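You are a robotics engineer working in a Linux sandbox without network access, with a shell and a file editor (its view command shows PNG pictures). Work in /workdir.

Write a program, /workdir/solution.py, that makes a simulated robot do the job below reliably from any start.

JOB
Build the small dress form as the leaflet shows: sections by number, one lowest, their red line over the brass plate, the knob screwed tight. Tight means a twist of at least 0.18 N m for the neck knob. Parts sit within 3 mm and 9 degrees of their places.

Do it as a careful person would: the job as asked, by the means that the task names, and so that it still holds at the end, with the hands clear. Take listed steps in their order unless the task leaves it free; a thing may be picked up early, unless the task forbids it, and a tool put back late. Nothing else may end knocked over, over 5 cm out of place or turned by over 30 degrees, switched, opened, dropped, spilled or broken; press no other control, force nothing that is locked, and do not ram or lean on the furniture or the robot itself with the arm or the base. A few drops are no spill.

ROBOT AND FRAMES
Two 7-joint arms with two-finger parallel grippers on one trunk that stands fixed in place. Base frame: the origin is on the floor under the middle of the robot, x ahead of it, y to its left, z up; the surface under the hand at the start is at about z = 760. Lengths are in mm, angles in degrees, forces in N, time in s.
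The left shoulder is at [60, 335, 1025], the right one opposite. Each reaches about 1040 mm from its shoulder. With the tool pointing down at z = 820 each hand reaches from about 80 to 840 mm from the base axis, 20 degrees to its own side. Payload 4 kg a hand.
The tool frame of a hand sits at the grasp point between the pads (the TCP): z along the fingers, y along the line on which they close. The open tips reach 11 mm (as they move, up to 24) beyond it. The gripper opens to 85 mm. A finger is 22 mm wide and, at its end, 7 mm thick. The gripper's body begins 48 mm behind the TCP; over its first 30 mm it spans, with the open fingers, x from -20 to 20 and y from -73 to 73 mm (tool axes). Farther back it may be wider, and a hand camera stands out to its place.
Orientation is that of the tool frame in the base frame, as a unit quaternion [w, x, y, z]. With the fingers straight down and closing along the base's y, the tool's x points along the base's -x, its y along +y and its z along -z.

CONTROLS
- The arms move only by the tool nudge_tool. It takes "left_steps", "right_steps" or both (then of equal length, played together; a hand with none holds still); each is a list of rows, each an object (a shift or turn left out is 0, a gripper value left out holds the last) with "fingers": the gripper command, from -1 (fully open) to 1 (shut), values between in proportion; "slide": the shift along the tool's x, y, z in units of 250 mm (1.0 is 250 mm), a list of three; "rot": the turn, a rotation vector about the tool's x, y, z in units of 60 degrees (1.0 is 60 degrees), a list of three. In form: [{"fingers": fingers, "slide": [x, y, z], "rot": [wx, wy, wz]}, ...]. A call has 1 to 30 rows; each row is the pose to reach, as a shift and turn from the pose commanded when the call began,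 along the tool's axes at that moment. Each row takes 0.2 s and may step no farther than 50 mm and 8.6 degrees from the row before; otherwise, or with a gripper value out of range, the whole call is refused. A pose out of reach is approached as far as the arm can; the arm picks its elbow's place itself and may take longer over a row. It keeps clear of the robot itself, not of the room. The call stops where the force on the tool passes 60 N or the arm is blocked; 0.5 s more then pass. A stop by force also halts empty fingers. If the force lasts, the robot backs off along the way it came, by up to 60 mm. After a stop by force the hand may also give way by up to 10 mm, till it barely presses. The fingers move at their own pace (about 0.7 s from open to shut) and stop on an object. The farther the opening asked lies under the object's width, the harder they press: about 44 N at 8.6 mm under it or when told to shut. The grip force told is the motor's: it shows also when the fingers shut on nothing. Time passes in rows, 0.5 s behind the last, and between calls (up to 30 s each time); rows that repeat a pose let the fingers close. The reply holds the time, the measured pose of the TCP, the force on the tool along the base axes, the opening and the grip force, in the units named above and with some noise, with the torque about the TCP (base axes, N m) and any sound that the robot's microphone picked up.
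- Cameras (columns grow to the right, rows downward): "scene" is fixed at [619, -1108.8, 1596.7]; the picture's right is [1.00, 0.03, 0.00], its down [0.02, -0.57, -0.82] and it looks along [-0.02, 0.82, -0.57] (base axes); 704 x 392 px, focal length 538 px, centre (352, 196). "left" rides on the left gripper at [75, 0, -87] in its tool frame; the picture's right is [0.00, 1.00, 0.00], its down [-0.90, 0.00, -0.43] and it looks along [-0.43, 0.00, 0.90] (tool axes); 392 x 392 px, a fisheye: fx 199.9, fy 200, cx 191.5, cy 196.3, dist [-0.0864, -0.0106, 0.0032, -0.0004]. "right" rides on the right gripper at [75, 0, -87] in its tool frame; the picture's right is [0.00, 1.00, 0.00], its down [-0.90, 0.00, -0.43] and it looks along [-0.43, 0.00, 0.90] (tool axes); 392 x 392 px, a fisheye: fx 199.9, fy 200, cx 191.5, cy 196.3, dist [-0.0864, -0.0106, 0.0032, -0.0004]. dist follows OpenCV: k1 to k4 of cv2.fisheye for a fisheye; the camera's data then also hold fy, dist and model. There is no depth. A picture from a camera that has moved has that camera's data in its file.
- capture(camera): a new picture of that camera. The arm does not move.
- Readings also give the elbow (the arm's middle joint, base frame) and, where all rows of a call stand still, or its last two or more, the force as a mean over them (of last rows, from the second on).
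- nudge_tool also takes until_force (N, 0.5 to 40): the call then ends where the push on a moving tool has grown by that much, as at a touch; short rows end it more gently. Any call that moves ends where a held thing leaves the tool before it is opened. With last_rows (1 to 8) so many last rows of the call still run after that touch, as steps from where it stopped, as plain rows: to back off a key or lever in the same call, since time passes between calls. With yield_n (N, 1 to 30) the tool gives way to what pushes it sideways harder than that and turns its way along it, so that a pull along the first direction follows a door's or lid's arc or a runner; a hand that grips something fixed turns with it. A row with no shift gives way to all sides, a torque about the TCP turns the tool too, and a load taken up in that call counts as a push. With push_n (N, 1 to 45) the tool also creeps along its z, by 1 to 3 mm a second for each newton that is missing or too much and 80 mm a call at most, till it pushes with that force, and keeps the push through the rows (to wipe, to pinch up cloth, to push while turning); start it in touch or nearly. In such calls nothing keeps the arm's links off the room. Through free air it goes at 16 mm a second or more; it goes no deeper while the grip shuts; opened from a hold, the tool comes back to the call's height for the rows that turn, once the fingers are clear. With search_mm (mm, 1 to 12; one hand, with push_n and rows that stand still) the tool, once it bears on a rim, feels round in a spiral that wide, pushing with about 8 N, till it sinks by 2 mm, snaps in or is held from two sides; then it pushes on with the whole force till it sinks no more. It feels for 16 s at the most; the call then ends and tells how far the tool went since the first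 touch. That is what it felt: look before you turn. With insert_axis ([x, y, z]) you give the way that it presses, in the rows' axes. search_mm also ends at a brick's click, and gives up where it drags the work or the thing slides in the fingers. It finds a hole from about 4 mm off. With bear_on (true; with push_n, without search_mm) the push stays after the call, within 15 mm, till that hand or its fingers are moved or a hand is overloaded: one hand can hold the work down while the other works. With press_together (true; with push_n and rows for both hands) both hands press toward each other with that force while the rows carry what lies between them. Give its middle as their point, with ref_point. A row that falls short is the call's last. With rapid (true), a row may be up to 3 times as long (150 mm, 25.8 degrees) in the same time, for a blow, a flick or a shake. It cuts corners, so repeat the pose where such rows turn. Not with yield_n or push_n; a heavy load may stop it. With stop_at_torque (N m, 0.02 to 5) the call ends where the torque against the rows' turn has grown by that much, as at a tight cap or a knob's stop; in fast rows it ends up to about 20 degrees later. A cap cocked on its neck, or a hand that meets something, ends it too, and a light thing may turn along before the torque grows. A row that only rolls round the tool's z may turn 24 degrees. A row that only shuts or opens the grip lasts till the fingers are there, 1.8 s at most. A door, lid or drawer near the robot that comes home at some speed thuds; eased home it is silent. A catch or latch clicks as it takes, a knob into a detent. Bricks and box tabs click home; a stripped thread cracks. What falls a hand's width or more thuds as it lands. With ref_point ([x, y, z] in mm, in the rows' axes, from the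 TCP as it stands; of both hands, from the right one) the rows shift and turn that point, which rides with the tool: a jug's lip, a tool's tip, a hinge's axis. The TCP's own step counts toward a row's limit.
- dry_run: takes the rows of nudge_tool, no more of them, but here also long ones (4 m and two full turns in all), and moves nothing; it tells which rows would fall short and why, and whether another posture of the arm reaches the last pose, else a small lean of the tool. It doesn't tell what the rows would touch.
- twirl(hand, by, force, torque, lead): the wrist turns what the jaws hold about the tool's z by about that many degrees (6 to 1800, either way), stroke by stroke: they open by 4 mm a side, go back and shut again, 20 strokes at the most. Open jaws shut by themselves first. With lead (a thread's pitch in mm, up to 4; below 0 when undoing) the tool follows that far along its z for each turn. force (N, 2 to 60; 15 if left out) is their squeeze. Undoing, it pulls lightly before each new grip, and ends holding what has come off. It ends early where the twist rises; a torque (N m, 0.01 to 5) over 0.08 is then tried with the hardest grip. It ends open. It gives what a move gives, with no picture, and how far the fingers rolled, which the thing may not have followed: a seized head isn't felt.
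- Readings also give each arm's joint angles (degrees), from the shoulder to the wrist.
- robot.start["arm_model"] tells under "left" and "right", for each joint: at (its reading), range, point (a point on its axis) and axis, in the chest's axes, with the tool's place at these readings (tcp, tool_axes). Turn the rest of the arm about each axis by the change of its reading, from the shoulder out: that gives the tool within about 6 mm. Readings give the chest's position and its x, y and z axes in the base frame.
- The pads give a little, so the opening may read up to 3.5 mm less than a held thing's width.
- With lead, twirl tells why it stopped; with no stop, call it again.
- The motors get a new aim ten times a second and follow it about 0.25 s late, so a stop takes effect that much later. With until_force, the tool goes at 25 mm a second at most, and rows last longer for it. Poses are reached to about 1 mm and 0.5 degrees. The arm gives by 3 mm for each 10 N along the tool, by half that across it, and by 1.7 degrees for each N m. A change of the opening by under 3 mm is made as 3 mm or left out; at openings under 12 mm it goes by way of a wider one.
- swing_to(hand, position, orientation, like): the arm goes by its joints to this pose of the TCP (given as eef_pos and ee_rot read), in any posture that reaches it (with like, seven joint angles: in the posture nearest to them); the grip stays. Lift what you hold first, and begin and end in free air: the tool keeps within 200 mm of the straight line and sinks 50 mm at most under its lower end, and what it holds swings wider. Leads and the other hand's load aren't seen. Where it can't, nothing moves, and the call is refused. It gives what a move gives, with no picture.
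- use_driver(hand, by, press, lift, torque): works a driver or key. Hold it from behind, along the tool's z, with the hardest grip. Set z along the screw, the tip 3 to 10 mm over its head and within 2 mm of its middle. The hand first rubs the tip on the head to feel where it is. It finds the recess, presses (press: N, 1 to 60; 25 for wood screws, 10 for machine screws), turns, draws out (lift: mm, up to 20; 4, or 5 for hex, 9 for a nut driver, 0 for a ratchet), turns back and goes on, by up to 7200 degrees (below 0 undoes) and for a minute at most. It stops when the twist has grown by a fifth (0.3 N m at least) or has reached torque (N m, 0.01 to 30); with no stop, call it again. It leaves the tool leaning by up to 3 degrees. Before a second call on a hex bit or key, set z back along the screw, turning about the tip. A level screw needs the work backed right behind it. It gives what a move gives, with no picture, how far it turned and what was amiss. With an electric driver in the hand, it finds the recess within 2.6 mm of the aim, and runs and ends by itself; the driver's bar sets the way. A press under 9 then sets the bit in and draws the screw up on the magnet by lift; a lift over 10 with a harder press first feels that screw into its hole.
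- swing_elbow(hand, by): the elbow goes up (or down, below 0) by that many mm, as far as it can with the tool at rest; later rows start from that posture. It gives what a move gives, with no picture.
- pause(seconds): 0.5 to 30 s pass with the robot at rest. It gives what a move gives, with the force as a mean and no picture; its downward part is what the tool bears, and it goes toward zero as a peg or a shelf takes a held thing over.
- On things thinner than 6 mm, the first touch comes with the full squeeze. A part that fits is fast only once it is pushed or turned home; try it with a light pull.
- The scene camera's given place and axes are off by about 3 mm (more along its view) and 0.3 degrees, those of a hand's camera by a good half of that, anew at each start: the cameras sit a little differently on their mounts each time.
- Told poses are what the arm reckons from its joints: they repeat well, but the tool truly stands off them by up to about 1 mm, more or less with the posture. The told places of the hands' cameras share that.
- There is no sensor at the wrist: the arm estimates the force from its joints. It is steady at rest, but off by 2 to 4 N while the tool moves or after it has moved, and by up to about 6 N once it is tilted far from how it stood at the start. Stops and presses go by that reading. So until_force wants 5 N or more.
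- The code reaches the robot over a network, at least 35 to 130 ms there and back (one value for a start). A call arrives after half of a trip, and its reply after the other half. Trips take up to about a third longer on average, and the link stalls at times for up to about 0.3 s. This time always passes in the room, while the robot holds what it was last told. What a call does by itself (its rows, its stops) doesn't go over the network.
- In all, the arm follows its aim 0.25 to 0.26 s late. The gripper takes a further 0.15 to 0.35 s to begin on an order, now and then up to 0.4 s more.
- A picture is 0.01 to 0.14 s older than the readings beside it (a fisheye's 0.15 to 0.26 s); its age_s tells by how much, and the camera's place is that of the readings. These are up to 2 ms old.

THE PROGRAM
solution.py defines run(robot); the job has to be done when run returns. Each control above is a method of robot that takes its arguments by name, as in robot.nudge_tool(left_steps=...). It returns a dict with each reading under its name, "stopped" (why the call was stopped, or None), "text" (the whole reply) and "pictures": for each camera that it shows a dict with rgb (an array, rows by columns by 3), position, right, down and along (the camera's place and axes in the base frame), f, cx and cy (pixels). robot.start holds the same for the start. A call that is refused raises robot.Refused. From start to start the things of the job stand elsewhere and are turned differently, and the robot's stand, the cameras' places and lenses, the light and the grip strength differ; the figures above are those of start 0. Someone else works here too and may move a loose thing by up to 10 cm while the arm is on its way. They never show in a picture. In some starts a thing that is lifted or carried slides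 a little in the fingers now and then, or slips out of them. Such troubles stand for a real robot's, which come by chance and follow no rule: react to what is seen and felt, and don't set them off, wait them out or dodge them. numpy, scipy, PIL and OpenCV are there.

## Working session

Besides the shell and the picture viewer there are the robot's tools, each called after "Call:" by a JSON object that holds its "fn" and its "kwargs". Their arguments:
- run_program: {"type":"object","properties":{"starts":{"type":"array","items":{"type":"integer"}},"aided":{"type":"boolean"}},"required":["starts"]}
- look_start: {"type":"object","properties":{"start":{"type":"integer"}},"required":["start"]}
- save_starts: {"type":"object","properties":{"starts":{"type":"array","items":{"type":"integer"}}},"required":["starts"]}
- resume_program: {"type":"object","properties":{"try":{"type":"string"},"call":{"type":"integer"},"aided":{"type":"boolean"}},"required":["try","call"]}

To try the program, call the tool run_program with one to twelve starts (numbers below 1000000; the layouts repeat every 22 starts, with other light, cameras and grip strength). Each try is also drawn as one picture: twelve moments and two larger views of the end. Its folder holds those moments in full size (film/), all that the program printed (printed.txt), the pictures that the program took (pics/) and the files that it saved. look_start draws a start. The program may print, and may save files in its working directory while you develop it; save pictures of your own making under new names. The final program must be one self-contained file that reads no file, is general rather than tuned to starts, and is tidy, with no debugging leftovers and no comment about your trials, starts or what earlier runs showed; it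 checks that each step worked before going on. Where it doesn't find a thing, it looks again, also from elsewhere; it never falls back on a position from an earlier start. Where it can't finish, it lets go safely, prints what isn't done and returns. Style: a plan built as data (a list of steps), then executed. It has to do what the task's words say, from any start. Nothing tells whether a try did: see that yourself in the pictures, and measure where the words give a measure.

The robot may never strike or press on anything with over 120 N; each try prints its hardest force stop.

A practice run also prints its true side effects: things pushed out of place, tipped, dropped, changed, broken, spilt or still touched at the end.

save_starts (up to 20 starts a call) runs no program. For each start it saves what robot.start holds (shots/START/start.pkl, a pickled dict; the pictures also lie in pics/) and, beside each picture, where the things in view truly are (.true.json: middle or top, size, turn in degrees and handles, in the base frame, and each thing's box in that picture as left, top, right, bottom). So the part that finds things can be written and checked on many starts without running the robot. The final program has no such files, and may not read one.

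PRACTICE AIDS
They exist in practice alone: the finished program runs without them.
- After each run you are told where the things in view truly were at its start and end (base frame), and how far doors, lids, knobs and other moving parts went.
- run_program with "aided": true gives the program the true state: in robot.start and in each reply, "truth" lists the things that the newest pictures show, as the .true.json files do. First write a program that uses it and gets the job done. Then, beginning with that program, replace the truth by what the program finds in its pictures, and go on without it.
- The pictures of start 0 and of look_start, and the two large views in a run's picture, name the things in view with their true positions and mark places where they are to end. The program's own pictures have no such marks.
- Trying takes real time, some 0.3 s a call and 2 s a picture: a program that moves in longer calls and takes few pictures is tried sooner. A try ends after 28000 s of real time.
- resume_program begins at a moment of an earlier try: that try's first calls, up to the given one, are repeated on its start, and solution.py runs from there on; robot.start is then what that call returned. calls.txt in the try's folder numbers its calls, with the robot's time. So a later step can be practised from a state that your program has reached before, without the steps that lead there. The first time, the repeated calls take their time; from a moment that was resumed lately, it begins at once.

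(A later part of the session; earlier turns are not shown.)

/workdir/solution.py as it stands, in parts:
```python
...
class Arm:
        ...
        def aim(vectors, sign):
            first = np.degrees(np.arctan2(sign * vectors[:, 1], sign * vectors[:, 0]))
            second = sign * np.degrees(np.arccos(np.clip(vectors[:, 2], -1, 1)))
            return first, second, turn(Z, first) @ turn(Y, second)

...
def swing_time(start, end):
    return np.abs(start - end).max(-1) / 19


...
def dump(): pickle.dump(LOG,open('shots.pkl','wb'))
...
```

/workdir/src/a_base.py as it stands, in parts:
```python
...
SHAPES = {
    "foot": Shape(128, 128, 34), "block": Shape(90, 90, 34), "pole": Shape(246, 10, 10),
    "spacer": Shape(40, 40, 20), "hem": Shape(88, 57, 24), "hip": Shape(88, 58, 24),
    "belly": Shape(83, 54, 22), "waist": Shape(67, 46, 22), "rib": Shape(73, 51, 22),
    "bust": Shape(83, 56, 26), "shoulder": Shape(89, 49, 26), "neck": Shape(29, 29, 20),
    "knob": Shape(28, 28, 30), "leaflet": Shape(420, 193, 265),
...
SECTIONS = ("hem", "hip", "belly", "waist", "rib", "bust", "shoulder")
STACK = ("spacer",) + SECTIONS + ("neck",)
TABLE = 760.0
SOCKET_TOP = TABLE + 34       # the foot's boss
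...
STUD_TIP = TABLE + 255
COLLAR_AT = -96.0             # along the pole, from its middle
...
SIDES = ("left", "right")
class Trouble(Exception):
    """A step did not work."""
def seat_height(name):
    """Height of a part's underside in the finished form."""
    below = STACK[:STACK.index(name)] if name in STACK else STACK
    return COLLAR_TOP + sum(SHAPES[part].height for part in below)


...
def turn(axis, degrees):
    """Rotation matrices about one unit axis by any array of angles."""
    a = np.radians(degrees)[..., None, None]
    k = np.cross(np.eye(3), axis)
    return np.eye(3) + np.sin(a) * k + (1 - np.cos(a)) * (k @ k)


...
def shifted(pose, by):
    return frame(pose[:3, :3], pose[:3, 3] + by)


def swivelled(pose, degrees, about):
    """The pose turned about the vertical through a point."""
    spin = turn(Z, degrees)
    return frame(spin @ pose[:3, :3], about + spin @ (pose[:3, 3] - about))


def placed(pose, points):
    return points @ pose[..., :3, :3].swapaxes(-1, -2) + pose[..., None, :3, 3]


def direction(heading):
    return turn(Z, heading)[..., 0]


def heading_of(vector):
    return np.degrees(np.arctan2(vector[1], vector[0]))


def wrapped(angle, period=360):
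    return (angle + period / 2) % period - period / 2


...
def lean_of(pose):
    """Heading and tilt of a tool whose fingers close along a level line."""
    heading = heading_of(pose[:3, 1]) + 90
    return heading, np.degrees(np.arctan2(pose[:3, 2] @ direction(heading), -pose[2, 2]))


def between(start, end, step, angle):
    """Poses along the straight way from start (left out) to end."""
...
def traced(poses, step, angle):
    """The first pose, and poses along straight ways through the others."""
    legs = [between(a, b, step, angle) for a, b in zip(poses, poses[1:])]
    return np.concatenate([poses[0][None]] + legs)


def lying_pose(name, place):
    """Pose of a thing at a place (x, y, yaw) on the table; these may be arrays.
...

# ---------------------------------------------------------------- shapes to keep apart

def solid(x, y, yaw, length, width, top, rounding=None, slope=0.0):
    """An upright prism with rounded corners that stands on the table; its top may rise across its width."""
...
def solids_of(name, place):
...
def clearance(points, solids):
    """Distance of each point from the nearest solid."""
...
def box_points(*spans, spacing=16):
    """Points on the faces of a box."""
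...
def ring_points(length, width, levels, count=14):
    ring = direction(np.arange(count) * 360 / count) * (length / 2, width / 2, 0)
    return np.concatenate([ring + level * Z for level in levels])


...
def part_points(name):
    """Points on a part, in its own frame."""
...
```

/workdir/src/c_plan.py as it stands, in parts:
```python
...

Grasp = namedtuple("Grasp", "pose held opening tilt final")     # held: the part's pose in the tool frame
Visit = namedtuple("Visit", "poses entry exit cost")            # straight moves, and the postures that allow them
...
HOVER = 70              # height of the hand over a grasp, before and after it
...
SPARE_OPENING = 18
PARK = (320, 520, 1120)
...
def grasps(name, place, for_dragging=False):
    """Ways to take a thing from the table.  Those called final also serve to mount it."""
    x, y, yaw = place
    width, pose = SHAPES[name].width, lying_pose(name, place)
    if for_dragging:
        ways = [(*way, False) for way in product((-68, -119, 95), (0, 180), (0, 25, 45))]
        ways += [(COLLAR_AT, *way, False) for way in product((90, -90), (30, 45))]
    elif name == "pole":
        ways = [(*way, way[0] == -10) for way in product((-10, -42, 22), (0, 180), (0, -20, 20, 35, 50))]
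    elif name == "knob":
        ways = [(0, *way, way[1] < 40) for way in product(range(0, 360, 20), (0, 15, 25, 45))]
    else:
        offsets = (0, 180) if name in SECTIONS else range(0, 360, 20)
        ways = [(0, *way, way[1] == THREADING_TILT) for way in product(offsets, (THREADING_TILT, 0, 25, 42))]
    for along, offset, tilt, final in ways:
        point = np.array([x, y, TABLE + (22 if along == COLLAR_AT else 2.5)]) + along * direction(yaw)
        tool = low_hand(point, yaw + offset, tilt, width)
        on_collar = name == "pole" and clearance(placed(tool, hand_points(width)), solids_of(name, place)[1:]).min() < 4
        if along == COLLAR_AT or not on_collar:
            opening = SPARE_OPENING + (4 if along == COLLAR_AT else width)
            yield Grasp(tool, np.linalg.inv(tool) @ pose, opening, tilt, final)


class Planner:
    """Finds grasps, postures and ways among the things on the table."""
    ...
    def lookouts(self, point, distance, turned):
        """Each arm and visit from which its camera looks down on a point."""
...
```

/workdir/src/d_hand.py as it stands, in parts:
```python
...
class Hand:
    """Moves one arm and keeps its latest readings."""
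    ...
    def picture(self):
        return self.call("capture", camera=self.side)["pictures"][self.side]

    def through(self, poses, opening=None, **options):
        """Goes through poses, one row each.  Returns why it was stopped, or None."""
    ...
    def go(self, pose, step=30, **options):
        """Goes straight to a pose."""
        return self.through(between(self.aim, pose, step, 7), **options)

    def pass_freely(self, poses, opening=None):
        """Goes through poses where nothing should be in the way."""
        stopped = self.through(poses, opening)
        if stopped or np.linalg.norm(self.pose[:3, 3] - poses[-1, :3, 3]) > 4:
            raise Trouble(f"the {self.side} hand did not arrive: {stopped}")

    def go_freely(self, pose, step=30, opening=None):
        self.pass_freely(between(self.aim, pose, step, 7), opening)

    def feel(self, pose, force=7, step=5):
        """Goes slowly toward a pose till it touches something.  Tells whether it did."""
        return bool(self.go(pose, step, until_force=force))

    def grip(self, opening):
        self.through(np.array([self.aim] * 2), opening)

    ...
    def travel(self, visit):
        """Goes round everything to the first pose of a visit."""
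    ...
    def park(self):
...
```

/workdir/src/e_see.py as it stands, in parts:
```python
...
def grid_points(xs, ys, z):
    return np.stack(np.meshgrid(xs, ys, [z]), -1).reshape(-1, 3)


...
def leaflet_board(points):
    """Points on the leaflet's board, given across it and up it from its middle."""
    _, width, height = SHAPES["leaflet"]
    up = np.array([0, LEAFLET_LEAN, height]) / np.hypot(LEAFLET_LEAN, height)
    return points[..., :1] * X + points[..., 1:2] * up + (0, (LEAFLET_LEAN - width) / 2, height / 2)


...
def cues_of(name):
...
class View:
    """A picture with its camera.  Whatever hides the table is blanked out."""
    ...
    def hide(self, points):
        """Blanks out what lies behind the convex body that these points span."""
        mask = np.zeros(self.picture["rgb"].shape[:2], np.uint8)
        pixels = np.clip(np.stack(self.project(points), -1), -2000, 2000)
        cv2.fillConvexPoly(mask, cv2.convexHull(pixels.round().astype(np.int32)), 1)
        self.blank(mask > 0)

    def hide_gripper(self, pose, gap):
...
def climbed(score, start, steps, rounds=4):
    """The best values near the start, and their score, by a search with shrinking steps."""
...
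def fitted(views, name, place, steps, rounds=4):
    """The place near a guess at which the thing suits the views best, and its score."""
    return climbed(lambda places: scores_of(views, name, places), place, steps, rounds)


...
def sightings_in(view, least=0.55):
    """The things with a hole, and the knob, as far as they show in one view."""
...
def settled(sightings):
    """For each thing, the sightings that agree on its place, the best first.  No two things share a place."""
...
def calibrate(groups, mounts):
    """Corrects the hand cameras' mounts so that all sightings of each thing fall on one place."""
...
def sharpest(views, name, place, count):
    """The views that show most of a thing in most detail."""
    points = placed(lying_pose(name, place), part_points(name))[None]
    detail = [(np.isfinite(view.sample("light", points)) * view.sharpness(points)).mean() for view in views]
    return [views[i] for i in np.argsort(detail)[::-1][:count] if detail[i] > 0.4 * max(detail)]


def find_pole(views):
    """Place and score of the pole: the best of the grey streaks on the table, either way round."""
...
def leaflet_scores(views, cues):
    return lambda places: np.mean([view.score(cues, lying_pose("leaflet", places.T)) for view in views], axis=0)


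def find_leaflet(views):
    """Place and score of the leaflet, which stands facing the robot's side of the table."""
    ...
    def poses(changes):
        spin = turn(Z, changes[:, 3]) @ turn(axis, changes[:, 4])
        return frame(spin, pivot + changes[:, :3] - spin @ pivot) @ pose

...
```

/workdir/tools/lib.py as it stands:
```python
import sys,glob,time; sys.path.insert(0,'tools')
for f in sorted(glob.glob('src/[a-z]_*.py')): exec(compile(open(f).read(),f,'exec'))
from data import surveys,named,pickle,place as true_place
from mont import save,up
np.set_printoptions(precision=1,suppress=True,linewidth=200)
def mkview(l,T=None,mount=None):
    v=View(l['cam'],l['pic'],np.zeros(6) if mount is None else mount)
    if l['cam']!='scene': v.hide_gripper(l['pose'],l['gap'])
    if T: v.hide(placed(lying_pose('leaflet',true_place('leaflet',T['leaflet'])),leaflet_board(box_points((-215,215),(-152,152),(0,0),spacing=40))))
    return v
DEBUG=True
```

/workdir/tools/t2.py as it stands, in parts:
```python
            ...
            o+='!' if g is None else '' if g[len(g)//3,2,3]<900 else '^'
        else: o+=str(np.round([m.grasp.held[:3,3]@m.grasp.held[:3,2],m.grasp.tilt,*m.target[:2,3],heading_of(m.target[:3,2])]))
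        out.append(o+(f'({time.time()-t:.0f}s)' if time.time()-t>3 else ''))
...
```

```bash
cd /workdir && cat > src/f_eyes.py <<'E'
# ---------------------------------------------------------------- keeping track of the things

SURVEY = [(400, 320), (640, 320), (880, 320), (880, 80), (640, 80), (400, 80),
          (400, -160), (640, -160), (880, -160), (880, -400), (640, -400), (400, -400)]
OVERVIEW = [(780, -250), (780, 250), (600, 0), (900, 0)]
LOOSE = ("foot", "block", "pole") + STACK + ("knob",)
SYMMETRY = {"spacer": 90, "neck": 90, "block": 90, "knob": 1e-3}


class Eyes:
    """Finds the things with the cameras and keeps the planner's places up to date."""

    def __init__(self, robot, planner, hands):
        self.robot, self.planner, self.hands = robot, planner, hands
        self.places = planner.places
        self.mounts = {camera: np.zeros(6) for camera in SIDES + ("scene",)}

    def view(self, hand, picture=None):
        view = View(hand.side, picture or hand.picture(), self.mounts[hand.side])
        view.hide_gripper(hand.pose, hand.gap)
        return view

    def masked(self, view):
        """The view without the leaflet's pictures and without the form."""
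        board = leaflet_board(box_points((-215, 215), (-152, 152), (0, 0), spacing=40))
        view.hide(placed(lying_pose("leaflet", self.places["leaflet"]), board))
        if self.planner.built:
            foot = lying_pose("foot", self.places["foot"])
            view.hide(placed(foot, ring_points(132, 132, (0, 12))))
            view.hide(placed(foot, ring_points(16, 16, (0, STUD_TIP - TABLE))))
            for name in self.planner.built[1:]:
                view.hide(placed(shifted(foot, (seat_height(name) - TABLE) * Z), part_points(name)))
        return view

    def look_at(self, xy, distance=280, turned=0):
        """A view of a spot on the table from above, or None if no camera gets there."""
        options = self.planner.lookouts(np.append(xy, TABLE + 23), distance, turned)
        side, visit = min(options, default=(None, None), key=lambda option: self.hands.effort(*option))
        if side is None:
            return None
        hand = self.hands.ready(side)
        hand.travel(visit)
        return self.view(hand)

    def survey(self):
        """Finds the leaflet from high up, then everything else from closer."""
        start = self.robot.start["pictures"]
        scene = View("scene", start["scene"], self.mounts["scene"])
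        views = [self.view(self.hands[side], start[side]) for side in SIDES]
        self.hands.lift()
        for count, xy in enumerate(OVERVIEW, 1):
            views += filter(None, [self.look_at(xy, 450)])
            if count >= 2:
                place, score = find_leaflet(views + [scene])
                if score > 0.24:
                    break
        else:
            raise Trouble("the leaflet was not found")
        self.places["leaflet"] = place
        for xy in SURVEY:
            if clearance(np.array([[*xy, TABLE]]), solids_of("leaflet", place)) > -40:
                views += filter(None, [self.look_at(xy)])
        self.places["leaflet"], _ = climbed(leaflet_scores(views, cues_of("leaflet")[1:2]), place, (3, 3, 1))
        views = [self.masked(view) for view in views]
        groups = settled([sighting for view in views for sighting in sightings_in(view)])
        calibrate(list(groups.values()), self.mounts)
        for name, (best, *_) in groups.items():
            self.places[name], _ = fitted(sharpest(views, name, best.place, 3), name, best.place, (1, 1, 2))
        place, score = find_pole(views)
        if score > 0.45:
            self.places["pole"] = place
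        for name in LOOSE:
            if name not in self.places:
                self.search(name)
        self.planner.known_table = [place[:2] for place in self.places.values()]

    def note(self, name, place):
        """Takes a new place for a thing, and forgets whatever was thought to lie there."""
        if name in self.places:
            old = self.places[name][2]
            place = np.append(place[:2], old + wrapped(place[2] - old, SYMMETRY.get(name, 360)))
        for other in LOOSE[3:]:
            if other in self.places and clearance(np.append(self.places[other][:2], TABLE)[None], solids_of(name, place)) < 0:
                del self.places[other]
        self.places[name] = place

    def notice(self, view, wanted):
        """Brings the places up to date from a close view.  Tells whether it shows the wanted thing."""
        view, seen = self.masked(view), False
        fixed = self.planner.built + ["foot"] if self.planner.built else []
        for name, (best, *_) in settled([one for one in sightings_in(view) if one.name not in fixed]).items():
            shift = np.linalg.norm(best.place[:2] - self.places[name][:2]) if name in self.places else 100
            if best.weight > (0.6 if shift < 6 else 0.25) and shift < 140 and (name == wanted or best.score > 0.8):
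                self.note(name, best.place)
                seen |= name == wanted
        if wanted == "pole":
            place, score = find_pole([view])
            seen = score > 0.45
            if seen:
                self.note("pole", place)
        return seen

    def search(self, name, near=None):
        """Looks for a thing, first where it was last, then all over the table from several sides."""
        spots = np.array(SURVEY, float)
        if near is not None:
            spots = np.vstack([near, spots[np.argsort(np.linalg.norm(spots - near, axis=1))]])
        for offset, turned in (((0, 0), 0), ((110, -110), 50)):
            for xy in spots + offset:
                view = self.look_at(xy, turned=turned)
                if view and self.notice(view, name):
                    return
        raise Trouble(f"the {name} was not found")

    def in_hand(self, hand, name, held):
        """The pose in the tool frame of the part in the hand, as the camera shows it."""
        view, pose, height = self.view(hand), hand.pose @ held, SHAPES[name].height
        top = pose[:3, 3] + height * pose[:3, 2]
        view.hide(placed(pose, grid_points((-6, 6), (-6, 6), 0)))
        pose, score = refitted_pose(view, cues_of(name), pose, top, hand.pose[:3, 1], (1.5, 1.5, 0, 2, 0))
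        if score < 0.35:
            raise Trouble(f"the {name} does not lie right in the hand")
        return np.linalg.inv(hand.pose) @ pose
E
cat >> src/d_hand.py <<'E'


class Hands(dict):
    """Both hands.  One works at a time, while the other is parked."""

    def __init__(self, robot, planner):
        readings = dict(robot.start)
        super().__init__({side: Hand(robot, side, planner, readings) for side in SIDES})

    @property
    def joints(self):
        return {side: hand.joints for side, hand in self.items()}

    def change_cost(self, side):
        return 5 * sum(not hand.parked for hand in self.values() if hand.side != side)

    def effort(self, side, visit):
        return (swing_time(self[side].joints, visit.entry) + visit.cost).min() + self.change_cost(side)

    def ready(self, side):
        for hand in self.values():
            if hand.side != side:
                hand.park()
        return self[side]

    def lift(self):
        for hand in self.values():
            if hand.pose[2, 3] < PARK[2] - 30:
                hand.go_freely(shifted(hand.aim, (PARK[2] - 20 - hand.aim[2, 3]) * Z))
E
cat > src/g_job.py <<'E'
# ---------------------------------------------------------------- the job

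Step = namedtuple("Step", "action thing")
PLAN = [
    Step("survey", "table"),
    Step("insert", "pole"),
    *(Step("thread", name) for name in STACK),
    Step("screw", "knob"),
    Step("withdraw", "hands"),
]
ATTEMPTS = 6
TWIST_ALLOWANCE = 3.5       # tightening the knob takes the pole clockwise through its play in the socket


def spiral(pitch, rings):
    """Offsets at which to try a hole: the middle first, then ring by ring."""
    return [np.zeros(3)] + [ring * pitch * direction(angle) for ring in range(1, rings + 1)
                            for angle in np.arange(0, 360, 60 / ring)]


class Job:
    def __init__(self, robot):
        self.planner = Planner(robot.start)
        self.hands = Hands(robot, self.planner)
        self.eyes = Eyes(robot, self.planner, self.hands)
        self.places = self.planner.places
        self.move = None        # the move under way
        self.last_seen = {}     # where to begin looking for a part that was lost

    # ---- picking and carrying

    def choose(self, name):
        if name not in self.places:
            self.eyes.search(name, self.last_seen.get(name))
        moves = self.planner.moves(name, self.hands.joints)
        if not moves:
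            self.last_seen[name] = self.places.pop(name)[:2]
            raise Trouble(f"the {name} is out of reach")
        return min(moves, key=lambda move: move.cost + self.hands.change_cost(move.side))

    def corrected(self, hand, move):
        """The move fitted to where a close look shows its part, or None if it needs planning anew."""
        name, before = move.name, self.places[move.name]
        self.last_seen[name] = before[:2]
        if not self.eyes.notice(self.eyes.view(hand), name):
            self.places.pop(name, None)
            return None
        change = self.places[name] - before
        if np.linalg.norm(change[:2]) > 12 or abs(change[2]) > 10:
            return None
        correction = lying_pose(name, self.places[name]) @ np.linalg.inv(lying_pose(name, before))
        pick = self.planner.visit(hand.side, list(correction @ move.pick.poses), move.grasp.opening, [name], hand.joints)
        return pick and move._replace(pick=pick)

    def take(self, hand, move):
        tool = move.pick.poses[1]
        hand.go_freely(shifted(tool, 32 * Z), opening=move.grasp.opening)
        if hand.feel(tool) and hand.pose[2, 3] > tool[2, 3] + 3:
            raise Trouble(f"the fingers met something over the {move.name}")
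        hand.grip(0)
        self.check_grip(hand, move)
        del self.places[move.name]
        hand.load = placed(move.grasp.held, part_points(move.name))

    @staticmethod
    def holds(hand, move):
        return abs(hand.gap - move.grasp.width) < np.clip(move.grasp.width / 4, 2, 7)

    def check_grip(self, hand, move):
        if not self.holds(hand, move):
            raise Trouble(f"the {move.name} is not between the fingers")

    def let_go(self, hand, move, away):
        hand.grip(move.grasp.opening)
        hand.load = hand.load[:0]
        hand.go_freely(away)
        hand.grip(85)
        self.move = None

    def set_down(self, hand, move, tool):
        hand.go_freely(shifted(tool, 15 * Z))
        hand.feel(shifted(tool, -2 * Z))
        self.check_grip(hand, move)
        self.places[move.name] = place_of(move.name, tool @ move.grasp.held)
        self.let_go(hand, move, shifted(tool, HOVER * Z))

    def drag(self, hand, move):
        *way, down, away = move.pick.poses[1:]
        hand.pass_freely(traced(way, 12, 3.5)[1:])
        self.check_grip(hand, move)
        hand.feel(down)
        self.places[move.name] = place_of(move.name, down @ move.grasp.held)
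        self.let_go(hand, move, away)

    def fetch(self, name):
        """Brings a part over the foot, by way of a handier place if need be.  Gives the hand and its move."""
        for _ in range(10):
            move = self.choose(name)
            hand = self.hands.ready(move.side)
            hand.travel(move.pick)
            self.move = move = self.corrected(hand, move)
            if not move:
                continue
            self.take(hand, move)
            if move.kind == "drag":
                self.drag(hand, move)
                continue
            hand.go_freely(move.pick.poses[-1], step=15)
            self.check_grip(hand, move)
            hand.travel(move.place)
            self.check_grip(hand, move)
            if move.kind == "mount":
                return hand, move
            self.set_down(hand, move, move.place.poses[1])
        raise Trouble(f"the {name} could not be brought to the foot")

    def recover(self):
        """Brings the working hand back to free air, and lays what it holds back where it came from."""
        move = self.move
        if not move:
            return
        hand = self.hands[move.side]
        hand.aim = hand.pose
        self.last_seen[move.name] = (hand.pose @ move.grasp.held)[:2, 3]
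        at_place = move.place and np.linalg.norm(hand.pose[:2, 3] - move.place.poses[0][:2, 3]) < 25
        top = (move.place if at_place else move.pick).poses[0][2, 3]
        above = shifted(hand.aim, max(top - hand.aim[2, 3], 0) * Z)
        if len(hand.load) and self.holds(hand, move) and move.kind != "drag":
            hand.go_freely(above, step=10)
            hand.travel(move.pick)
            self.set_down(hand, move, move.pick.poses[1])
        else:
            self.places.pop(move.name, None)
            self.let_go(hand, move, above)

    # ---- the steps

    def survey(self, _):
        self.eyes.survey()

    def lower(self, hand, move, held, mouth, pecks):
        """Lowers a part to its seat, trying other offsets where it stops at the mouth and other turns below it."""
        seat, pecks, twists = move.target[2, 3], iter(pecks), iter((4, -4, 0, 8, -8, 2, -2, 12, -12, 0))
        offset, twist = next(pecks), 0

        def tool(height):
            part = swivelled(move.target, twist, move.target[:3, 3])
            return shifted(part, offset + (height - seat) * Z) @ np.linalg.inv(held)

        hand.go_freely(tool(mouth + 5), step=15)
        while True:
            touched = hand.feel(tool(seat - 4))
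            self.check_grip(hand, move)
            height = (hand.pose @ held)[2, 3]
            if height < seat + 3.5:
                if not touched:
                    raise Trouble(f"the {move.name} found no seat")
                return offset
            at_mouth = height > mouth - 5
            clear = tool(height + 4)
            offset, twist = (next(pecks, None), twist) if at_mouth else (offset, next(twists, None))
            if offset is None or twist is None:
                raise Trouble(f"the {move.name} does not go in")
            hand.through(np.concatenate([between(hand.aim, clear, 10, 7), between(clear, tool(height + 4), 10, 7)]))

    def insert(self, name):
        hand, move = self.fetch(name)
        mouth = SOCKET_TOP + SHAPES[name].length / 2
        self.lower(hand, move, move.grasp.held, mouth, spiral(2, 3))
        self.planner.built.append(name)
        self.let_go(hand, move, shifted(hand.aim, -HOVER * hand.aim[:3, 2]))

    def thread(self, name):
        hand, move = self.fetch(name)
        held = self.eyes.in_hand(hand, name, move.grasp.held)
        offset = self.lower(hand, move, held, STUD_TIP, spiral(3, 2))
        seated = shifted(move.target, offset + 0.5 * Z)
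        hand.go(swivelled(seated, TWIST_ALLOWANCE, seated[:3, 3]) @ np.linalg.inv(held))
        self.planner.built.append(name)
        self.let_go(hand, move, shifted(hand.aim, (move.place.poses[-1][2, 3] - hand.aim[2, 3]) * Z))

    def screw(self, name):
        pass

    def withdraw(self, _):
        for hand in self.hands.values():
            hand.park()

    def perform(self, step):
        """Does a step, trying again after trouble.  Tells whether it worked."""
        for _ in range(ATTEMPTS):
            try:
                self.recover()
                getattr(self, step.action)(step.thing)
                return True
            except Trouble as trouble:
                print(f"Trouble at '{step.action} {step.thing}': {trouble}.")
        return False


def run(robot):
    job = Job(robot)
    for done, step in enumerate(PLAN):
        if not job.perform(step):
            job.perform(PLAN[-1])
            print("Not done:", ", ".join(f"{action} {thing}" for action, thing in PLAN[done:-1]))
            return
    print("The dress form is built.")
E
python3 - <<'E'
s=open('/workdir/src/c_plan.py').read()
s=s.replace('"pose held opening tilt final")     # held','"pose held width opening final")    # held')
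s=s.replace('''            opening = SPARE_OPENING + (4 if along == COLLAR_AT else width)
            yield Grasp(tool, np.linalg.inv(tool) @ pose, opening, tilt, final)''','''            gap = 4 if along == COLLAR_AT else width
            yield Grasp(tool, np.linalg.inv(tool) @ pose, gap, gap + SPARE_OPENING, final)''')
open('/workdir/src/c_plan.py','w').write(s)
s=open('/workdir/src/a_base.py').read()
s=s.replace('''

# ---------------------------------------------------------------- shapes to keep''','''

def place_of(name, pose):
    return np.append(pose[:2, 3], heading_of(pose[:3, 2 if name == "pole" else 0]))


# ---------------------------------------------------------------- shapes to keep''')
open('/workdir/src/a_base.py','w').write(s)
s=open('/workdir/tools/t2.py').read().replace("m.grasp.tilt","lean_of(m.grasp.pose)[1]"); open('/workdir/tools/t2.py','w').write(s)
E
cat > tools/dev.py <<'E'


# ======== development logging (not part of the final program)
import pickle,sys as _sys
NAMES={'form foot':'foot','form pole':'pole','hem spacer':'spacer','form neck':'neck','neck knob':'knob','leaflet':'leaflet','pole block':'block',**{n+' section':n for n in SECTIONS}}
np.set_printoptions(precision=1,suppress=True,linewidth=200)
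LOG=[]; TR={}; NOW={}; OUT=open('log.txt','w'); CALLS=[0]
def log(*a): print(*a,file=OUT,flush=True)
def stack():
    f=_sys._getframe(2); o=[]
    while f:
        if f.f_code.co_name in ('survey','search','corrected','take','set_down','drag','recover','lower','in_hand','let_go','park','screw','travel','thread','insert','sits','tighten','engage'): o.append(f.f_code.co_name)
        f=f.f_back
    return '<'.join(o[:2])
def tplace(n,t): return np.array([*t['centre'][:2],t['yaw']-(90 if n=='pole' else 0)],float)
_call=Hand.call
def call(self,control,**a):
    r=_call(self,control,**a); s=self.side; CALLS[0]+=1
    if control=='capture':
        c=a['camera']; NOW.clear(); NOW.update({NAMES.get(t['name'],t['name']):t for t in r.get('truth') or []}); TR.update(NOW)
        LOG.append(dict(tag=stack(),cam=c,pic=r['pictures'][c],truth=r.get('truth'),pose=self.pose,gap=self.gap,clock=r['clock'],places={k:v.copy() for k,v in self.planner.places.items()},built=list(self.planner.built),mounts={k:v.copy() for k,v in JOB[0].eyes.mounts.items()},move=JOB[0].move and (JOB[0].move.name,JOB[0].move.grasp.held)))
        log('   #%d pic %d'%(CALLS[0],len(LOG)-1),stack())
    else:
        log('   #%d'%CALLS[0],f"{r['clock']:.0f}",s[0],control[:5],stack(),self.pose[:3,3],'F',self.force,'gap',self.gap,self.readings[s+'_gripper_force'],'J',self.joints.round().astype(int),(r['stopped'] or '')[:70])
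    return r
Hand.call=call
JOB=[None]
def wrap(cls,name,after):
    f=getattr(cls,name)
    def g(self,*a,**k):
        r=f(self,*a,**k); after(self,r,*a); return r
    setattr(cls,name,g)
def err(n,p):
    if n not in TR: return '?'
    e=p-tplace(n,TR[n]); e[2]=wrapped(e[2],SYMMETRY.get(n,360)); return e
wrap(Job,'__init__',lambda s,r,*a:JOB.__setitem__(0,s))
wrap(Job,'choose',lambda s,m,n:log('MOVE',m.name,m.kind,m.side,np.round(lean_of(m.grasp.pose))))
wrap(Eyes,'survey',lambda s,r:log('SURVEY',' '.join(f'{n[:4]}{err(n,p)}' for n,p in s.places.items())))
wrap(Eyes,'notice',lambda s,r,v,n:log('NOTICE',n,r,err(n,s.places[n]) if n in s.places else '', 'wrong:',[(k,err(k,p)) for k,p in s.places.items() if k in NOW and np.abs(err(k,p)).max()>7]))
def _ih(s,held,hand,n,old):
    p=hand.pose@held; q=hand.pose@old; h=SHAPES[n].height
    log('INHAND',n,'change',(p[:3,3]-q[:3,3])@turn(Z,lean_of(hand.pose)[0]),round(wrapped(heading_of(p[:3,0])-heading_of(q[:3,0])),1),'err',err(n,place_of(n,p)),n in NOW and (round(p[2,3]+h/2-TR[n]['centre'][2],1),TR[n]['tilt']))
wrap(Eyes,'in_hand',_ih)
_rp=refitted_pose
def refitted_pose(*a):
    r=_rp(*a); log('REFIT score %.2f'%r[1]); return r
wrap(Job,'lower',lambda s,o,hand,m,held,*a:log('SEATED',m.name,'offset',o[:2],'height %.1f'%((hand.pose@held)[2,3]-m.target[2,3])))
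def _after(s,r,n):
    h=[h for h in s.hands.values() if not h.parked][0]; h.picture(); log('AFTER',n,[(k,NOW[k]['centre'],NOW[k]['yaw'],NOW[k]['tilt']) for k in (n,'pole','foot') if k in NOW])
if DEV_AFTER: wrap(Job,'thread',_after); wrap(Job,'insert',_after)
_T=Trouble.__init__
def _ti(self,*a): log('TROUBLE',*a); _T(self,*a)
Trouble.__init__=_ti
_run=run
def run(robot):
    try: _run(robot)
    finally: pickle.dump(LOG,open('shots.pkl','wb'))
E
cat > mk.sh <<'E'
#!/bin/bash
# mk.sh [clean|dev|quiet] [extra files]
cd /workdir; mode=$1; shift
python3 - "$mode" "$@" <<'P'
import sys,glob
s='\n\n\n'.join(open(f).read().strip('\n') for f in sorted(glob.glob('src/[a-z]_*.py')))+'\n'
if sys.argv[1]!='clean': s+='DEV_AFTER=%s\n'%(sys.argv[1]=='dev')+open('tools/dev.py').read()
for f in sys.argv[2:]: s+=open(f).read()
open('solution.py','w').write(s); compile(s,'solution.py','exec')
P
E
chmod +x mk.sh; ./mk.sh dev; sed -i '/^DEBUG/d' tools/lib.py
```

```text
(no output)
```

Call:
{"fn": "run_program", "kwargs": {"starts": [2,3,9,11], "aided": true}}

```text
start 2: the program crashed; ended at 16 s after 4 calls; force stops 0; side effects: none; picture: runs/023_start2/film.png
truly, at the start (base frame, mm): form foot middle [582.0, -27.0, 777.0], turned 146.0 degrees; form pole middle [734.0, -259.0, 770.0], turned 166.0 degrees; hem spacer middle [730.0, 4.0, 770.0], turned -13.0 degrees; hem section middle [326.0, 209.0, 772.0], turned -26.0 degrees; hip section middle [526.0, -196.0, 772.0], turned 32.0 degrees; belly section middle [588.0, 140.0, 771.0], turned -41.0 degrees; waist section middle [650.0, -294.0, 771.0], turned 163.0 degrees; rib section middle [353.0, 50.0, 771.0], turned 59.0 degrees; bust section middle [527.0, 231.0, 773.0], turned -45.0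 degrees; shoulder section middle [437.0, 114.0, 773.0], turned -33.0 degrees; form neck middle [437.0, -112.0, 770.0], turned -91.0 degrees; neck knob middle [674.0, -129.0, 775.0], turned 27.0 degrees; leaflet middle [773.0, 260.0, 893.0], turned -63.0 degrees
truly, at the end (base frame, mm): form foot middle [582.0, -27.0, 777.0], turned 146.0 degrees; form pole middle [734.0, -259.0, 770.0], turned 166.0 degrees; hem spacer middle [730.0, 4.0, 770.0], turned -13.0 degrees; hem section middle [326.0, 209.0, 772.0], turned -26.0 degrees; hip section middle [526.0, -196.0, 772.0], turned 32.0 degrees; belly section middle [588.0, 140.0, 771.0], turned -41.0 degrees; waist section middle [650.0, -294.0, 771.0], turned 163.0 degrees; rib section middle [353.0, 50.0, 771.0], turned 59.0 degrees; bust section middle [527.0, 231.0, 773.0], turned -45.0 degrees; shoulder section middle [437.0, 114.0, 773.0], turned -33.0 degrees; form neck middle [437.0, -112.0, 770.0], turned -91.0 degrees; neck knob middle [674.0, -129.0, 775.0], turned 27.0 degrees; pole block middle [838.0, -284.0, 777.0], turned -68.0 degrees
Traceback (most recent call last):
  File "solution.py", line 1567, in run
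    try: _run(robot)
         ~~~~^^^^^^^
  File "solution.py", line 1506, in run
    if not job.perform(step):
           ~~~~~~~~~~~^^^^^^
  File "solution.py", line 1496, in perform
    getattr(self, step.action)(step.thing)
    ~~~~~~~~~~~~~~~~~~~~~~~~~~^^^^^^^^^^^^
  File "solution.py", line 1441, in survey
    self.eyes.survey()
    ~~~~~~~~~~~~~~~~^^
  File "solution.py", line 1542, in g
    r=f(self,*a,**k); after(self,r,*a); return r
  File "solution.py", line 1229, in survey
    views += filter(None, [self.look_at(xy, 450)])
                           ~~~~~~~~~~~~^^^^^^^^^
  File "solution.py", line 1220, in look_at
    return self.view(hand)
           ~~~~~~~~~^^^^^^
  File "solution.py", line 1196, in view
    view = View(hand.side, picture or hand.picture(), self.mounts[hand.side])
                                      ~~~~~~~~~~~~^^
  File "solution.py", line 702, in picture
    return self.call("capture", camera=self.side)["pictures"][self.side]
           ~~~~~~~~~^^^^^^^^^^^^^^^^^^^^^^^^^^^^^
  File "solution.py", line 1532, in call
    LOG.append(dict(tag=stack(),cam=c,pic=r['pictures'][c],truth=r.get('truth'),pose=self.pose,gap=self.gap,clock=r['clock'],places={k:v.copy() for k,v in self.planner.places.items()},built=list(self.planner.built),mounts={k:v.copy() for k,v in JOB[0].eyes.mounts.items()},move=JOB[0].move and (JOB[0].move.name,JOB[0].move.grasp.held)))
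                                                                                                                  ~^^^^^^^^^
KeyError: 'clock'

start 3: the program crashed; ended at 17 s after 4 calls; force stops 0; side effects: none; picture: runs/023_start3/film.png
truly, at the start (base frame, mm): form foot middle [528.0, -11.0, 777.0], turned -14.0 degrees; form pole middle [765.0, 25.0, 770.0], turned 23.0 degrees; hem spacer middle [934.0, -129.0, 770.0], turned -39.0 degrees; hem section middle [473.0, 204.0, 772.0], turned -72.0 degrees; hip section middle [605.0, -180.0, 772.0], turned -26.0 degrees; belly section middle [669.0, 206.0, 771.0], turned -65.0 degrees; waist section middle [672.0, -280.0, 771.0], turned -59.0 degrees; rib section middle [426.0, 101.0, 771.0], turned 13.0 degrees; bust section middle [475.0, 362.0, 773.0], turned 6.0 degrees; shoulder section middle [571.0, 152.0, 773.0], turned -52.0 degrees; form neck middle [793.0, -109.0, 770.0], turned 153.0 degrees; neck knob middle [732.0, -185.0, 775.0], turned -33.0 degrees; leaflet middle [843.0, 330.0, 893.0], turned -63.0 degrees
truly, at the end (base frame, mm): form foot middle [528.0, -11.0, 777.0], turned -14.0 degrees; form pole middle [765.0, 25.0, 770.0], turned 23.0 degrees; hem spacer middle [934.0, -129.0, 770.0], turned -39.0 degrees; hem section middle [473.0, 204.0, 772.0], turned -72.0 degrees; hip section middle [605.0, -180.0, 772.0], turned -26.0 degrees; belly section middle [669.0, 206.0, 771.0], turned -65.0 degrees; waist section middle [672.0, -280.0, 771.0], turned -59.0 degrees; rib section middle [426.0, 101.0, 771.0], turned 13.0 degrees; bust section middle [475.0, 362.0, 773.0], turned 6.0 degrees; shoulder section middle [571.0, 152.0, 773.0], turned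 -52.0 degrees; form neck middle [793.0, -109.0, 770.0], turned 153.0 degrees; neck knob middle [732.0, -185.0, 775.0], turned -33.0 degrees; pole block middle [861.0, -232.0, 777.0], turned -63.0 degrees
Traceback (most recent call last):
  File "solution.py", line 1567, in run
    try: _run(robot)
         ~~~~^^^^^^^
  File "solution.py", line 1506, in run
    if not job.perform(step):
           ~~~~~~~~~~~^^^^^^
  File "solution.py", line 1496, in perform
    getattr(self, step.action)(step.thing)
    ~~~~~~~~~~~~~~~~~~~~~~~~~~^^^^^^^^^^^^
  File "solution.py", line 1441, in survey
    self.eyes.survey()
    ~~~~~~~~~~~~~~~~^^
  File "solution.py", line 1542, in g
    r=f(self,*a,**k); after(self,r,*a); return r
  File "solution.py", line 1229, in survey
    views += filter(None, [self.look_at(xy, 450)])
                           ~~~~~~~~~~~~^^^^^^^^^
  File "solution.py", line 1220, in look_at
    return self.view(hand)
           ~~~~~~~~~^^^^^^
  File "solution.py", line 1196, in view
    view = View(hand.side, picture or hand.picture(), self.mounts[hand.side])
                                      ~~~~~~~~~~~~^^
  File "solution.py", line 702, in picture
    return self.call("capture", camera=self.side)["pictures"][self.side]
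           ~~~~~~~~~^^^^^^^^^^^^^^^^^^^^^^^^^^^^^
  File "solution.py", line 1532, in call
    LOG.append(dict(tag=stack(),cam=c,pic=r['pictures'][c],truth=r.get('truth'),pose=self.pose,gap=self.gap,clock=r['clock'],places={k:v.copy() for k,v in self.planner.places.items()},built=list(self.planner.built),mounts={k:v.copy() for k,v in JOB[0].eyes.mounts.items()},move=JOB[0].move and (JOB[0].move.name,JOB[0].move.grasp.held)))
                                                                                                                  ~^^^^^^^^^
KeyError: 'clock'

start 9: the program crashed; ended at 16 s after 5 calls; force stops 0; side effects: none; picture: runs/023_start9/film.png
truly, at the start (base frame, mm): form foot middle [624.0, -81.0, 777.0], turned 16.0 degrees; form pole middle [853.0, -70.0, 770.0], turned -1.0 degrees; hem spacer middle [937.0, -181.0, 770.0], turned 142.0 degrees; hem section middle [407.0, 160.0, 772.0], turned -147.0 degrees; hip section middle [564.0, -246.0, 772.0], turned -169.0 degrees; belly section middle [690.0, 113.0, 771.0], turned -60.0 degrees; waist section middle [742.0, -377.0, 771.0], turned -154.0 degrees; rib section middle [491.0, -6.0, 771.0], turned 99.0 degrees; bust section middle [601.0, 233.0, 773.0], turned -54.0 degrees; shoulder section middle [561.0, 100.0, 773.0], turned -72.0 degrees; form neck middle [806.0, -187.0, 770.0], turned 89.0 degrees; neck knob middle [670.0, -219.0, 775.0], turned 174.0 degrees; leaflet middle [879.0, 224.0, 893.0], turned -63.0 degrees
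truly, at the end (base frame, mm): form foot middle [624.0, -81.0, 777.0], turned 16.0 degrees; form pole middle [853.0, -70.0, 770.0], turned -1.0 degrees; hem spacer middle [937.0, -181.0, 770.0], turned 142.0 degrees; hem section middle [407.0, 160.0, 772.0], turned -147.0 degrees; hip section middle [564.0, -246.0, 772.0], turned -169.0 degrees; belly section middle [690.0, 113.0, 771.0], turned -60.0 degrees; waist section middle [742.0, -377.0, 771.0], turned -154.0 degrees; rib section middle [491.0, -6.0, 771.0], turned 99.0 degrees; bust section middle [601.0, 233.0, 773.0], turned -54.0 degrees; shoulder section middle [561.0, 100.0, 773.0], turned -72.0 degrees; form neck middle [806.0, -187.0, 770.0], turned 89.0 degrees; neck knob middle [670.0, -219.0, 775.0], turned 174.0 degrees; pole block middle [896.0, -339.0, 777.0], turned -63.0 degrees
Traceback (most recent call last):
  File "solution.py", line 1567, in run
    try: _run(robot)
         ~~~~^^^^^^^
  File "solution.py", line 1506, in run
    if not job.perform(step):
           ~~~~~~~~~~~^^^^^^
  File "solution.py", line 1496, in perform
    getattr(self, step.action)(step.thing)
    ~~~~~~~~~~~~~~~~~~~~~~~~~~^^^^^^^^^^^^
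  File "solution.py", line 1441, in survey
    self.eyes.survey()
    ~~~~~~~~~~~~~~~~^^
  File "solution.py", line 1542, in g
    r=f(self,*a,**k); after(self,r,*a); return r
  File "solution.py", line 1229, in survey
    views += filter(None, [self.look_at(xy, 450)])
                           ~~~~~~~~~~~~^^^^^^^^^
  File "solution.py", line 1220, in look_at
    return self.view(hand)
           ~~~~~~~~~^^^^^^
  File "solution.py", line 1196, in view
    view = View(hand.side, picture or hand.picture(), self.mounts[hand.side])
                                      ~~~~~~~~~~~~^^
  File "solution.py", line 702, in picture
    return self.call("capture", camera=self.side)["pictures"][self.side]
           ~~~~~~~~~^^^^^^^^^^^^^^^^^^^^^^^^^^^^^
  File "solution.py", line 1532, in call
    LOG.append(dict(tag=stack(),cam=c,pic=r['pictures'][c],truth=r.get('truth'),pose=self.pose,gap=self.gap,clock=r['clock'],places={k:v.copy() for k,v in self.planner.places.items()},built=list(self.planner.built),mounts={k:v.copy() for k,v in JOB[0].eyes.mounts.items()},move=JOB[0].move and (JOB[0].move.name,JOB[0].move.grasp.held)))
                                                                                                                  ~^^^^^^^^^
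KeyError: 'clock'

start 11: the program crashed; ended at 18 s after 5 calls; force stops 0; side effects: none; picture: runs/023_start11/film.png
truly, at the start (base frame, mm): form foot middle [686.0, 107.0, 777.0], turned -116.0 degrees; form pole middle [926.0, -119.0, 770.0], turned 11.0 degrees; hem spacer middle [723.0, -115.0, 770.0], turned 107.0 degrees; hem section middle [393.0, 319.0, 772.0], turned -31.0 degrees; hip section middle [534.0, -10.0, 772.0], turned 134.0 degrees; belly section middle [621.0, 324.0, 771.0], turned -63.0 degrees; waist section middle [624.0, -158.0, 771.0], turned -103.0 degrees; rib section middle [503.0, 188.0, 771.0], turned 77.0 degrees; bust section middle [563.0, 422.0, 773.0], turned -62.0 degrees; shoulder section middle [563.0, 259.0, 773.0], turned -53.0 degrees; form neck middle [781.0, 190.0, 770.0], turned -143.0 degrees; neck knob middle [773.0, 5.0, 775.0], turned -11.0 degrees; leaflet middle [843.0, 401.0, 893.0], turned -63.0 degrees
truly, at the end (base frame, mm): form foot middle [686.0, 107.0, 777.0], turned -116.0 degrees; form pole middle [926.0, -119.0, 770.0], turned 11.0 degrees; hem spacer middle [723.0, -115.0, 770.0], turned 107.0 degrees; hem section middle [393.0, 319.0, 772.0], turned -31.0 degrees; hip section middle [534.0, -10.0, 772.0], turned 134.0 degrees; belly section middle [621.0, 324.0, 771.0], turned -63.0 degrees; waist section middle [624.0, -158.0, 771.0], turned -103.0 degrees; rib section middle [503.0, 188.0, 771.0], turned 77.0 degrees; bust section middle [563.0, 422.0, 773.0], turned -62.0 degrees; shoulder section middle [563.0, 259.0, 773.0], turned -53.0 degrees; form neck middle [781.0, 190.0, 770.0], turned -143.0 degrees; neck knob middle [773.0, 5.0, 775.0],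 turned -11.0 degrees; pole block middle [857.0, -153.0, 777.0], turned -72.0 degrees
Traceback (most recent call last):
  File "solution.py", line 1567, in run
    try: _run(robot)
         ~~~~^^^^^^^
  File "solution.py", line 1506, in run
    if not job.perform(step):
           ~~~~~~~~~~~^^^^^^
  File "solution.py", line 1496, in perform
    getattr(self, step.action)(step.thing)
    ~~~~~~~~~~~~~~~~~~~~~~~~~~^^^^^^^^^^^^
  File "solution.py", line 1441, in survey
    self.eyes.survey()
    ~~~~~~~~~~~~~~~~^^
  File "solution.py", line 1542, in g
    r=f(self,*a,**k); after(self,r,*a); return r
  File "solution.py", line 1229, in survey
    views += filter(None, [self.look_at(xy, 450)])
                           ~~~~~~~~~~~~^^^^^^^^^
  File "solution.py", line 1220, in look_at
    return self.view(hand)
           ~~~~~~~~~^^^^^^
  File "solution.py", line 1196, in view
    view = View(hand.side, picture or hand.picture(), self.mounts[hand.side])
                                      ~~~~~~~~~~~~^^
  File "solution.py", line 702, in picture
    return self.call("capture", camera=self.side)["pictures"][self.side]
           ~~~~~~~~~^^^^^^^^^^^^^^^^^^^^^^^^^^^^^
  File "solution.py", line 1532, in call
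    LOG.append(dict(tag=stack(),cam=c,pic=r['pictures'][c],truth=r.get('truth'),pose=self.pose,gap=self.gap,clock=r['clock'],places={k:v.copy() for k,v in self.planner.places.items()},built=list(self.planner.built),mounts={k:v.copy() for k,v in JOB[0].eyes.mounts.items()},move=JOB[0].move and (JOB[0].move.name,JOB[0].move.grasp.held)))
                                                                                                                  ~^^^^^^^^^
KeyError: 'clock'
```

```bash
cd /workdir && sed -i "s/clock=r\['clock'\],places/clock=self.readings['clock'],places/" tools/dev.py && ./mk.sh dev && wc -l src/*
```

```text
  218 src/a_base.py
  109 src/b_arm.py
  333 src/c_plan.py
  152 src/d_hand.py
  359 src/e_see.py
  123 src/f_eyes.py
  208 src/g_job.py
 1502 total
```

Call:
{"fn": "run_program", "kwargs": {"starts": [2], "aided": true}}

```text
start 2: the program ran to its end; ended at 303 s after 171 calls; force stops 0; side effects: none; picture: runs/024_start2/film.png
truly, at the start (base frame, mm): form foot middle [582.0, -27.0, 777.0], turned 146.0 degrees; form pole middle [734.0, -259.0, 770.0], turned 166.0 degrees; hem spacer middle [730.0, 4.0, 770.0], turned -13.0 degrees; hem section middle [326.0, 209.0, 772.0], turned -26.0 degrees; hip section middle [526.0, -196.0, 772.0], turned 32.0 degrees; belly section middle [588.0, 140.0, 771.0], turned -41.0 degrees; waist section middle [650.0, -294.0, 771.0], turned 163.0 degrees; rib section middle [353.0, 50.0, 771.0], turned 59.0 degrees; bust section middle [527.0, 231.0, 773.0], turned -45.0 degrees; shoulder section middle [437.0, 114.0, 773.0], turned -33.0 degrees; form neck middle [437.0, -112.0, 770.0], turned -91.0 degrees; neck knob middle [674.0, -129.0, 775.0], turned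 27.0 degrees; leaflet middle [773.0, 260.0, 893.0], turned -63.0 degrees
truly, at the end (base frame, mm): form foot middle [582.0, -27.0, 777.0], turned 146.0 degrees; form pole middle [745.0, -272.0, 770.0], turned 165.0 degrees; hem spacer middle [730.0, 4.0, 770.0], turned -13.0 degrees; hem section middle [326.0, 209.0, 772.0], turned -26.0 degrees; hip section middle [526.0, -196.0, 772.0], turned 32.0 degrees; belly section middle [588.0, 140.0, 771.0], turned -41.0 degrees; waist section middle [650.0, -294.0, 771.0], turned 163.0 degrees; rib section middle [353.0, 50.0, 771.0], turned 59.0 degrees; bust section middle [527.0, 231.0, 773.0], turned -45.0 degrees; shoulder section middle [437.0, 114.0, 773.0], turned -33.0 degrees; form neck middle [437.0, -112.0, 770.0], turned -91.0 degrees; neck knob middle [674.0, -129.0, 775.0], turned 27.0 degrees
Trouble at 'insert pole': the pole found no seat.
Trouble at 'insert pole': the pole found no seat.
Trouble at 'insert pole': the right hand did not arrive: None.
Trouble at 'insert pole': the pole found no seat.
Trouble at 'insert pole': the pole does not go in.
Trouble at 'insert pole': the pole does not go in.
Not done: insert pole, thread spacer, thread hem, thread hip, thread belly, thread waist, thread rib, thread bust, thread shoulder, thread neck, screw knob
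```

```bash
cd /workdir && grep -v '^   #' runs/024_start2/log.txt | cut -c1-330
```

```text
SURVEY leaf[-0.9 -2.  -0.2] foot[ 0.5 -1.9  0.6] spac[ 0.4 -2.3  3.5] knob[ 0.5 -2.8 -0. ] bloc[ 0.1 -1.1 -1.1] bust[ 3.  -0.4  1.2] hip[-0.2 -1.8 -0.9] wais[ 0.1 -1.2  0. ] bell[ 0.7 -3.   0.2] rib[ 0.7 -1.9  1.4] hem[ 1.4 -2.5 -0.2] shou[ 1.5 -1.  -1.1] neck[-0.5 -2.2  3.5] pole[ 0.3 -2.8  0.1]
MOVE pole mount right [256.  20.]
NOTICE pole True [ 0.1 -0.3 -0.1] wrong: []
MOVE pole mount right [76.  0.]
NOTICE pole True [ 2.  -2.5 -0.1] wrong: []
TROUBLE the pole found no seat
MOVE pole mount right [76.  0.]
NOTICE pole True [-0.3 -4.6 -0.2] wrong: []
TROUBLE the pole found no seat
TROUBLE the right hand did not arrive: None
NOTICE pole True [ 0.2 -1.3  0.4] wrong: []
MOVE pole mount right [75.  0.]
NOTICE pole True [-0.8 -5.8  0.9] wrong: []
TROUBLE the pole found no seat
MOVE pole mount right [76.  0.]
NOTICE pole True [-0.1 -4.1 -0.4] wrong: []
TROUBLE the pole does not go in
MOVE pole mount right [76.  0.]
NOTICE pole True [ 0.9 -6.  -0.8] wrong: []
TROUBLE the pole does not go in
```

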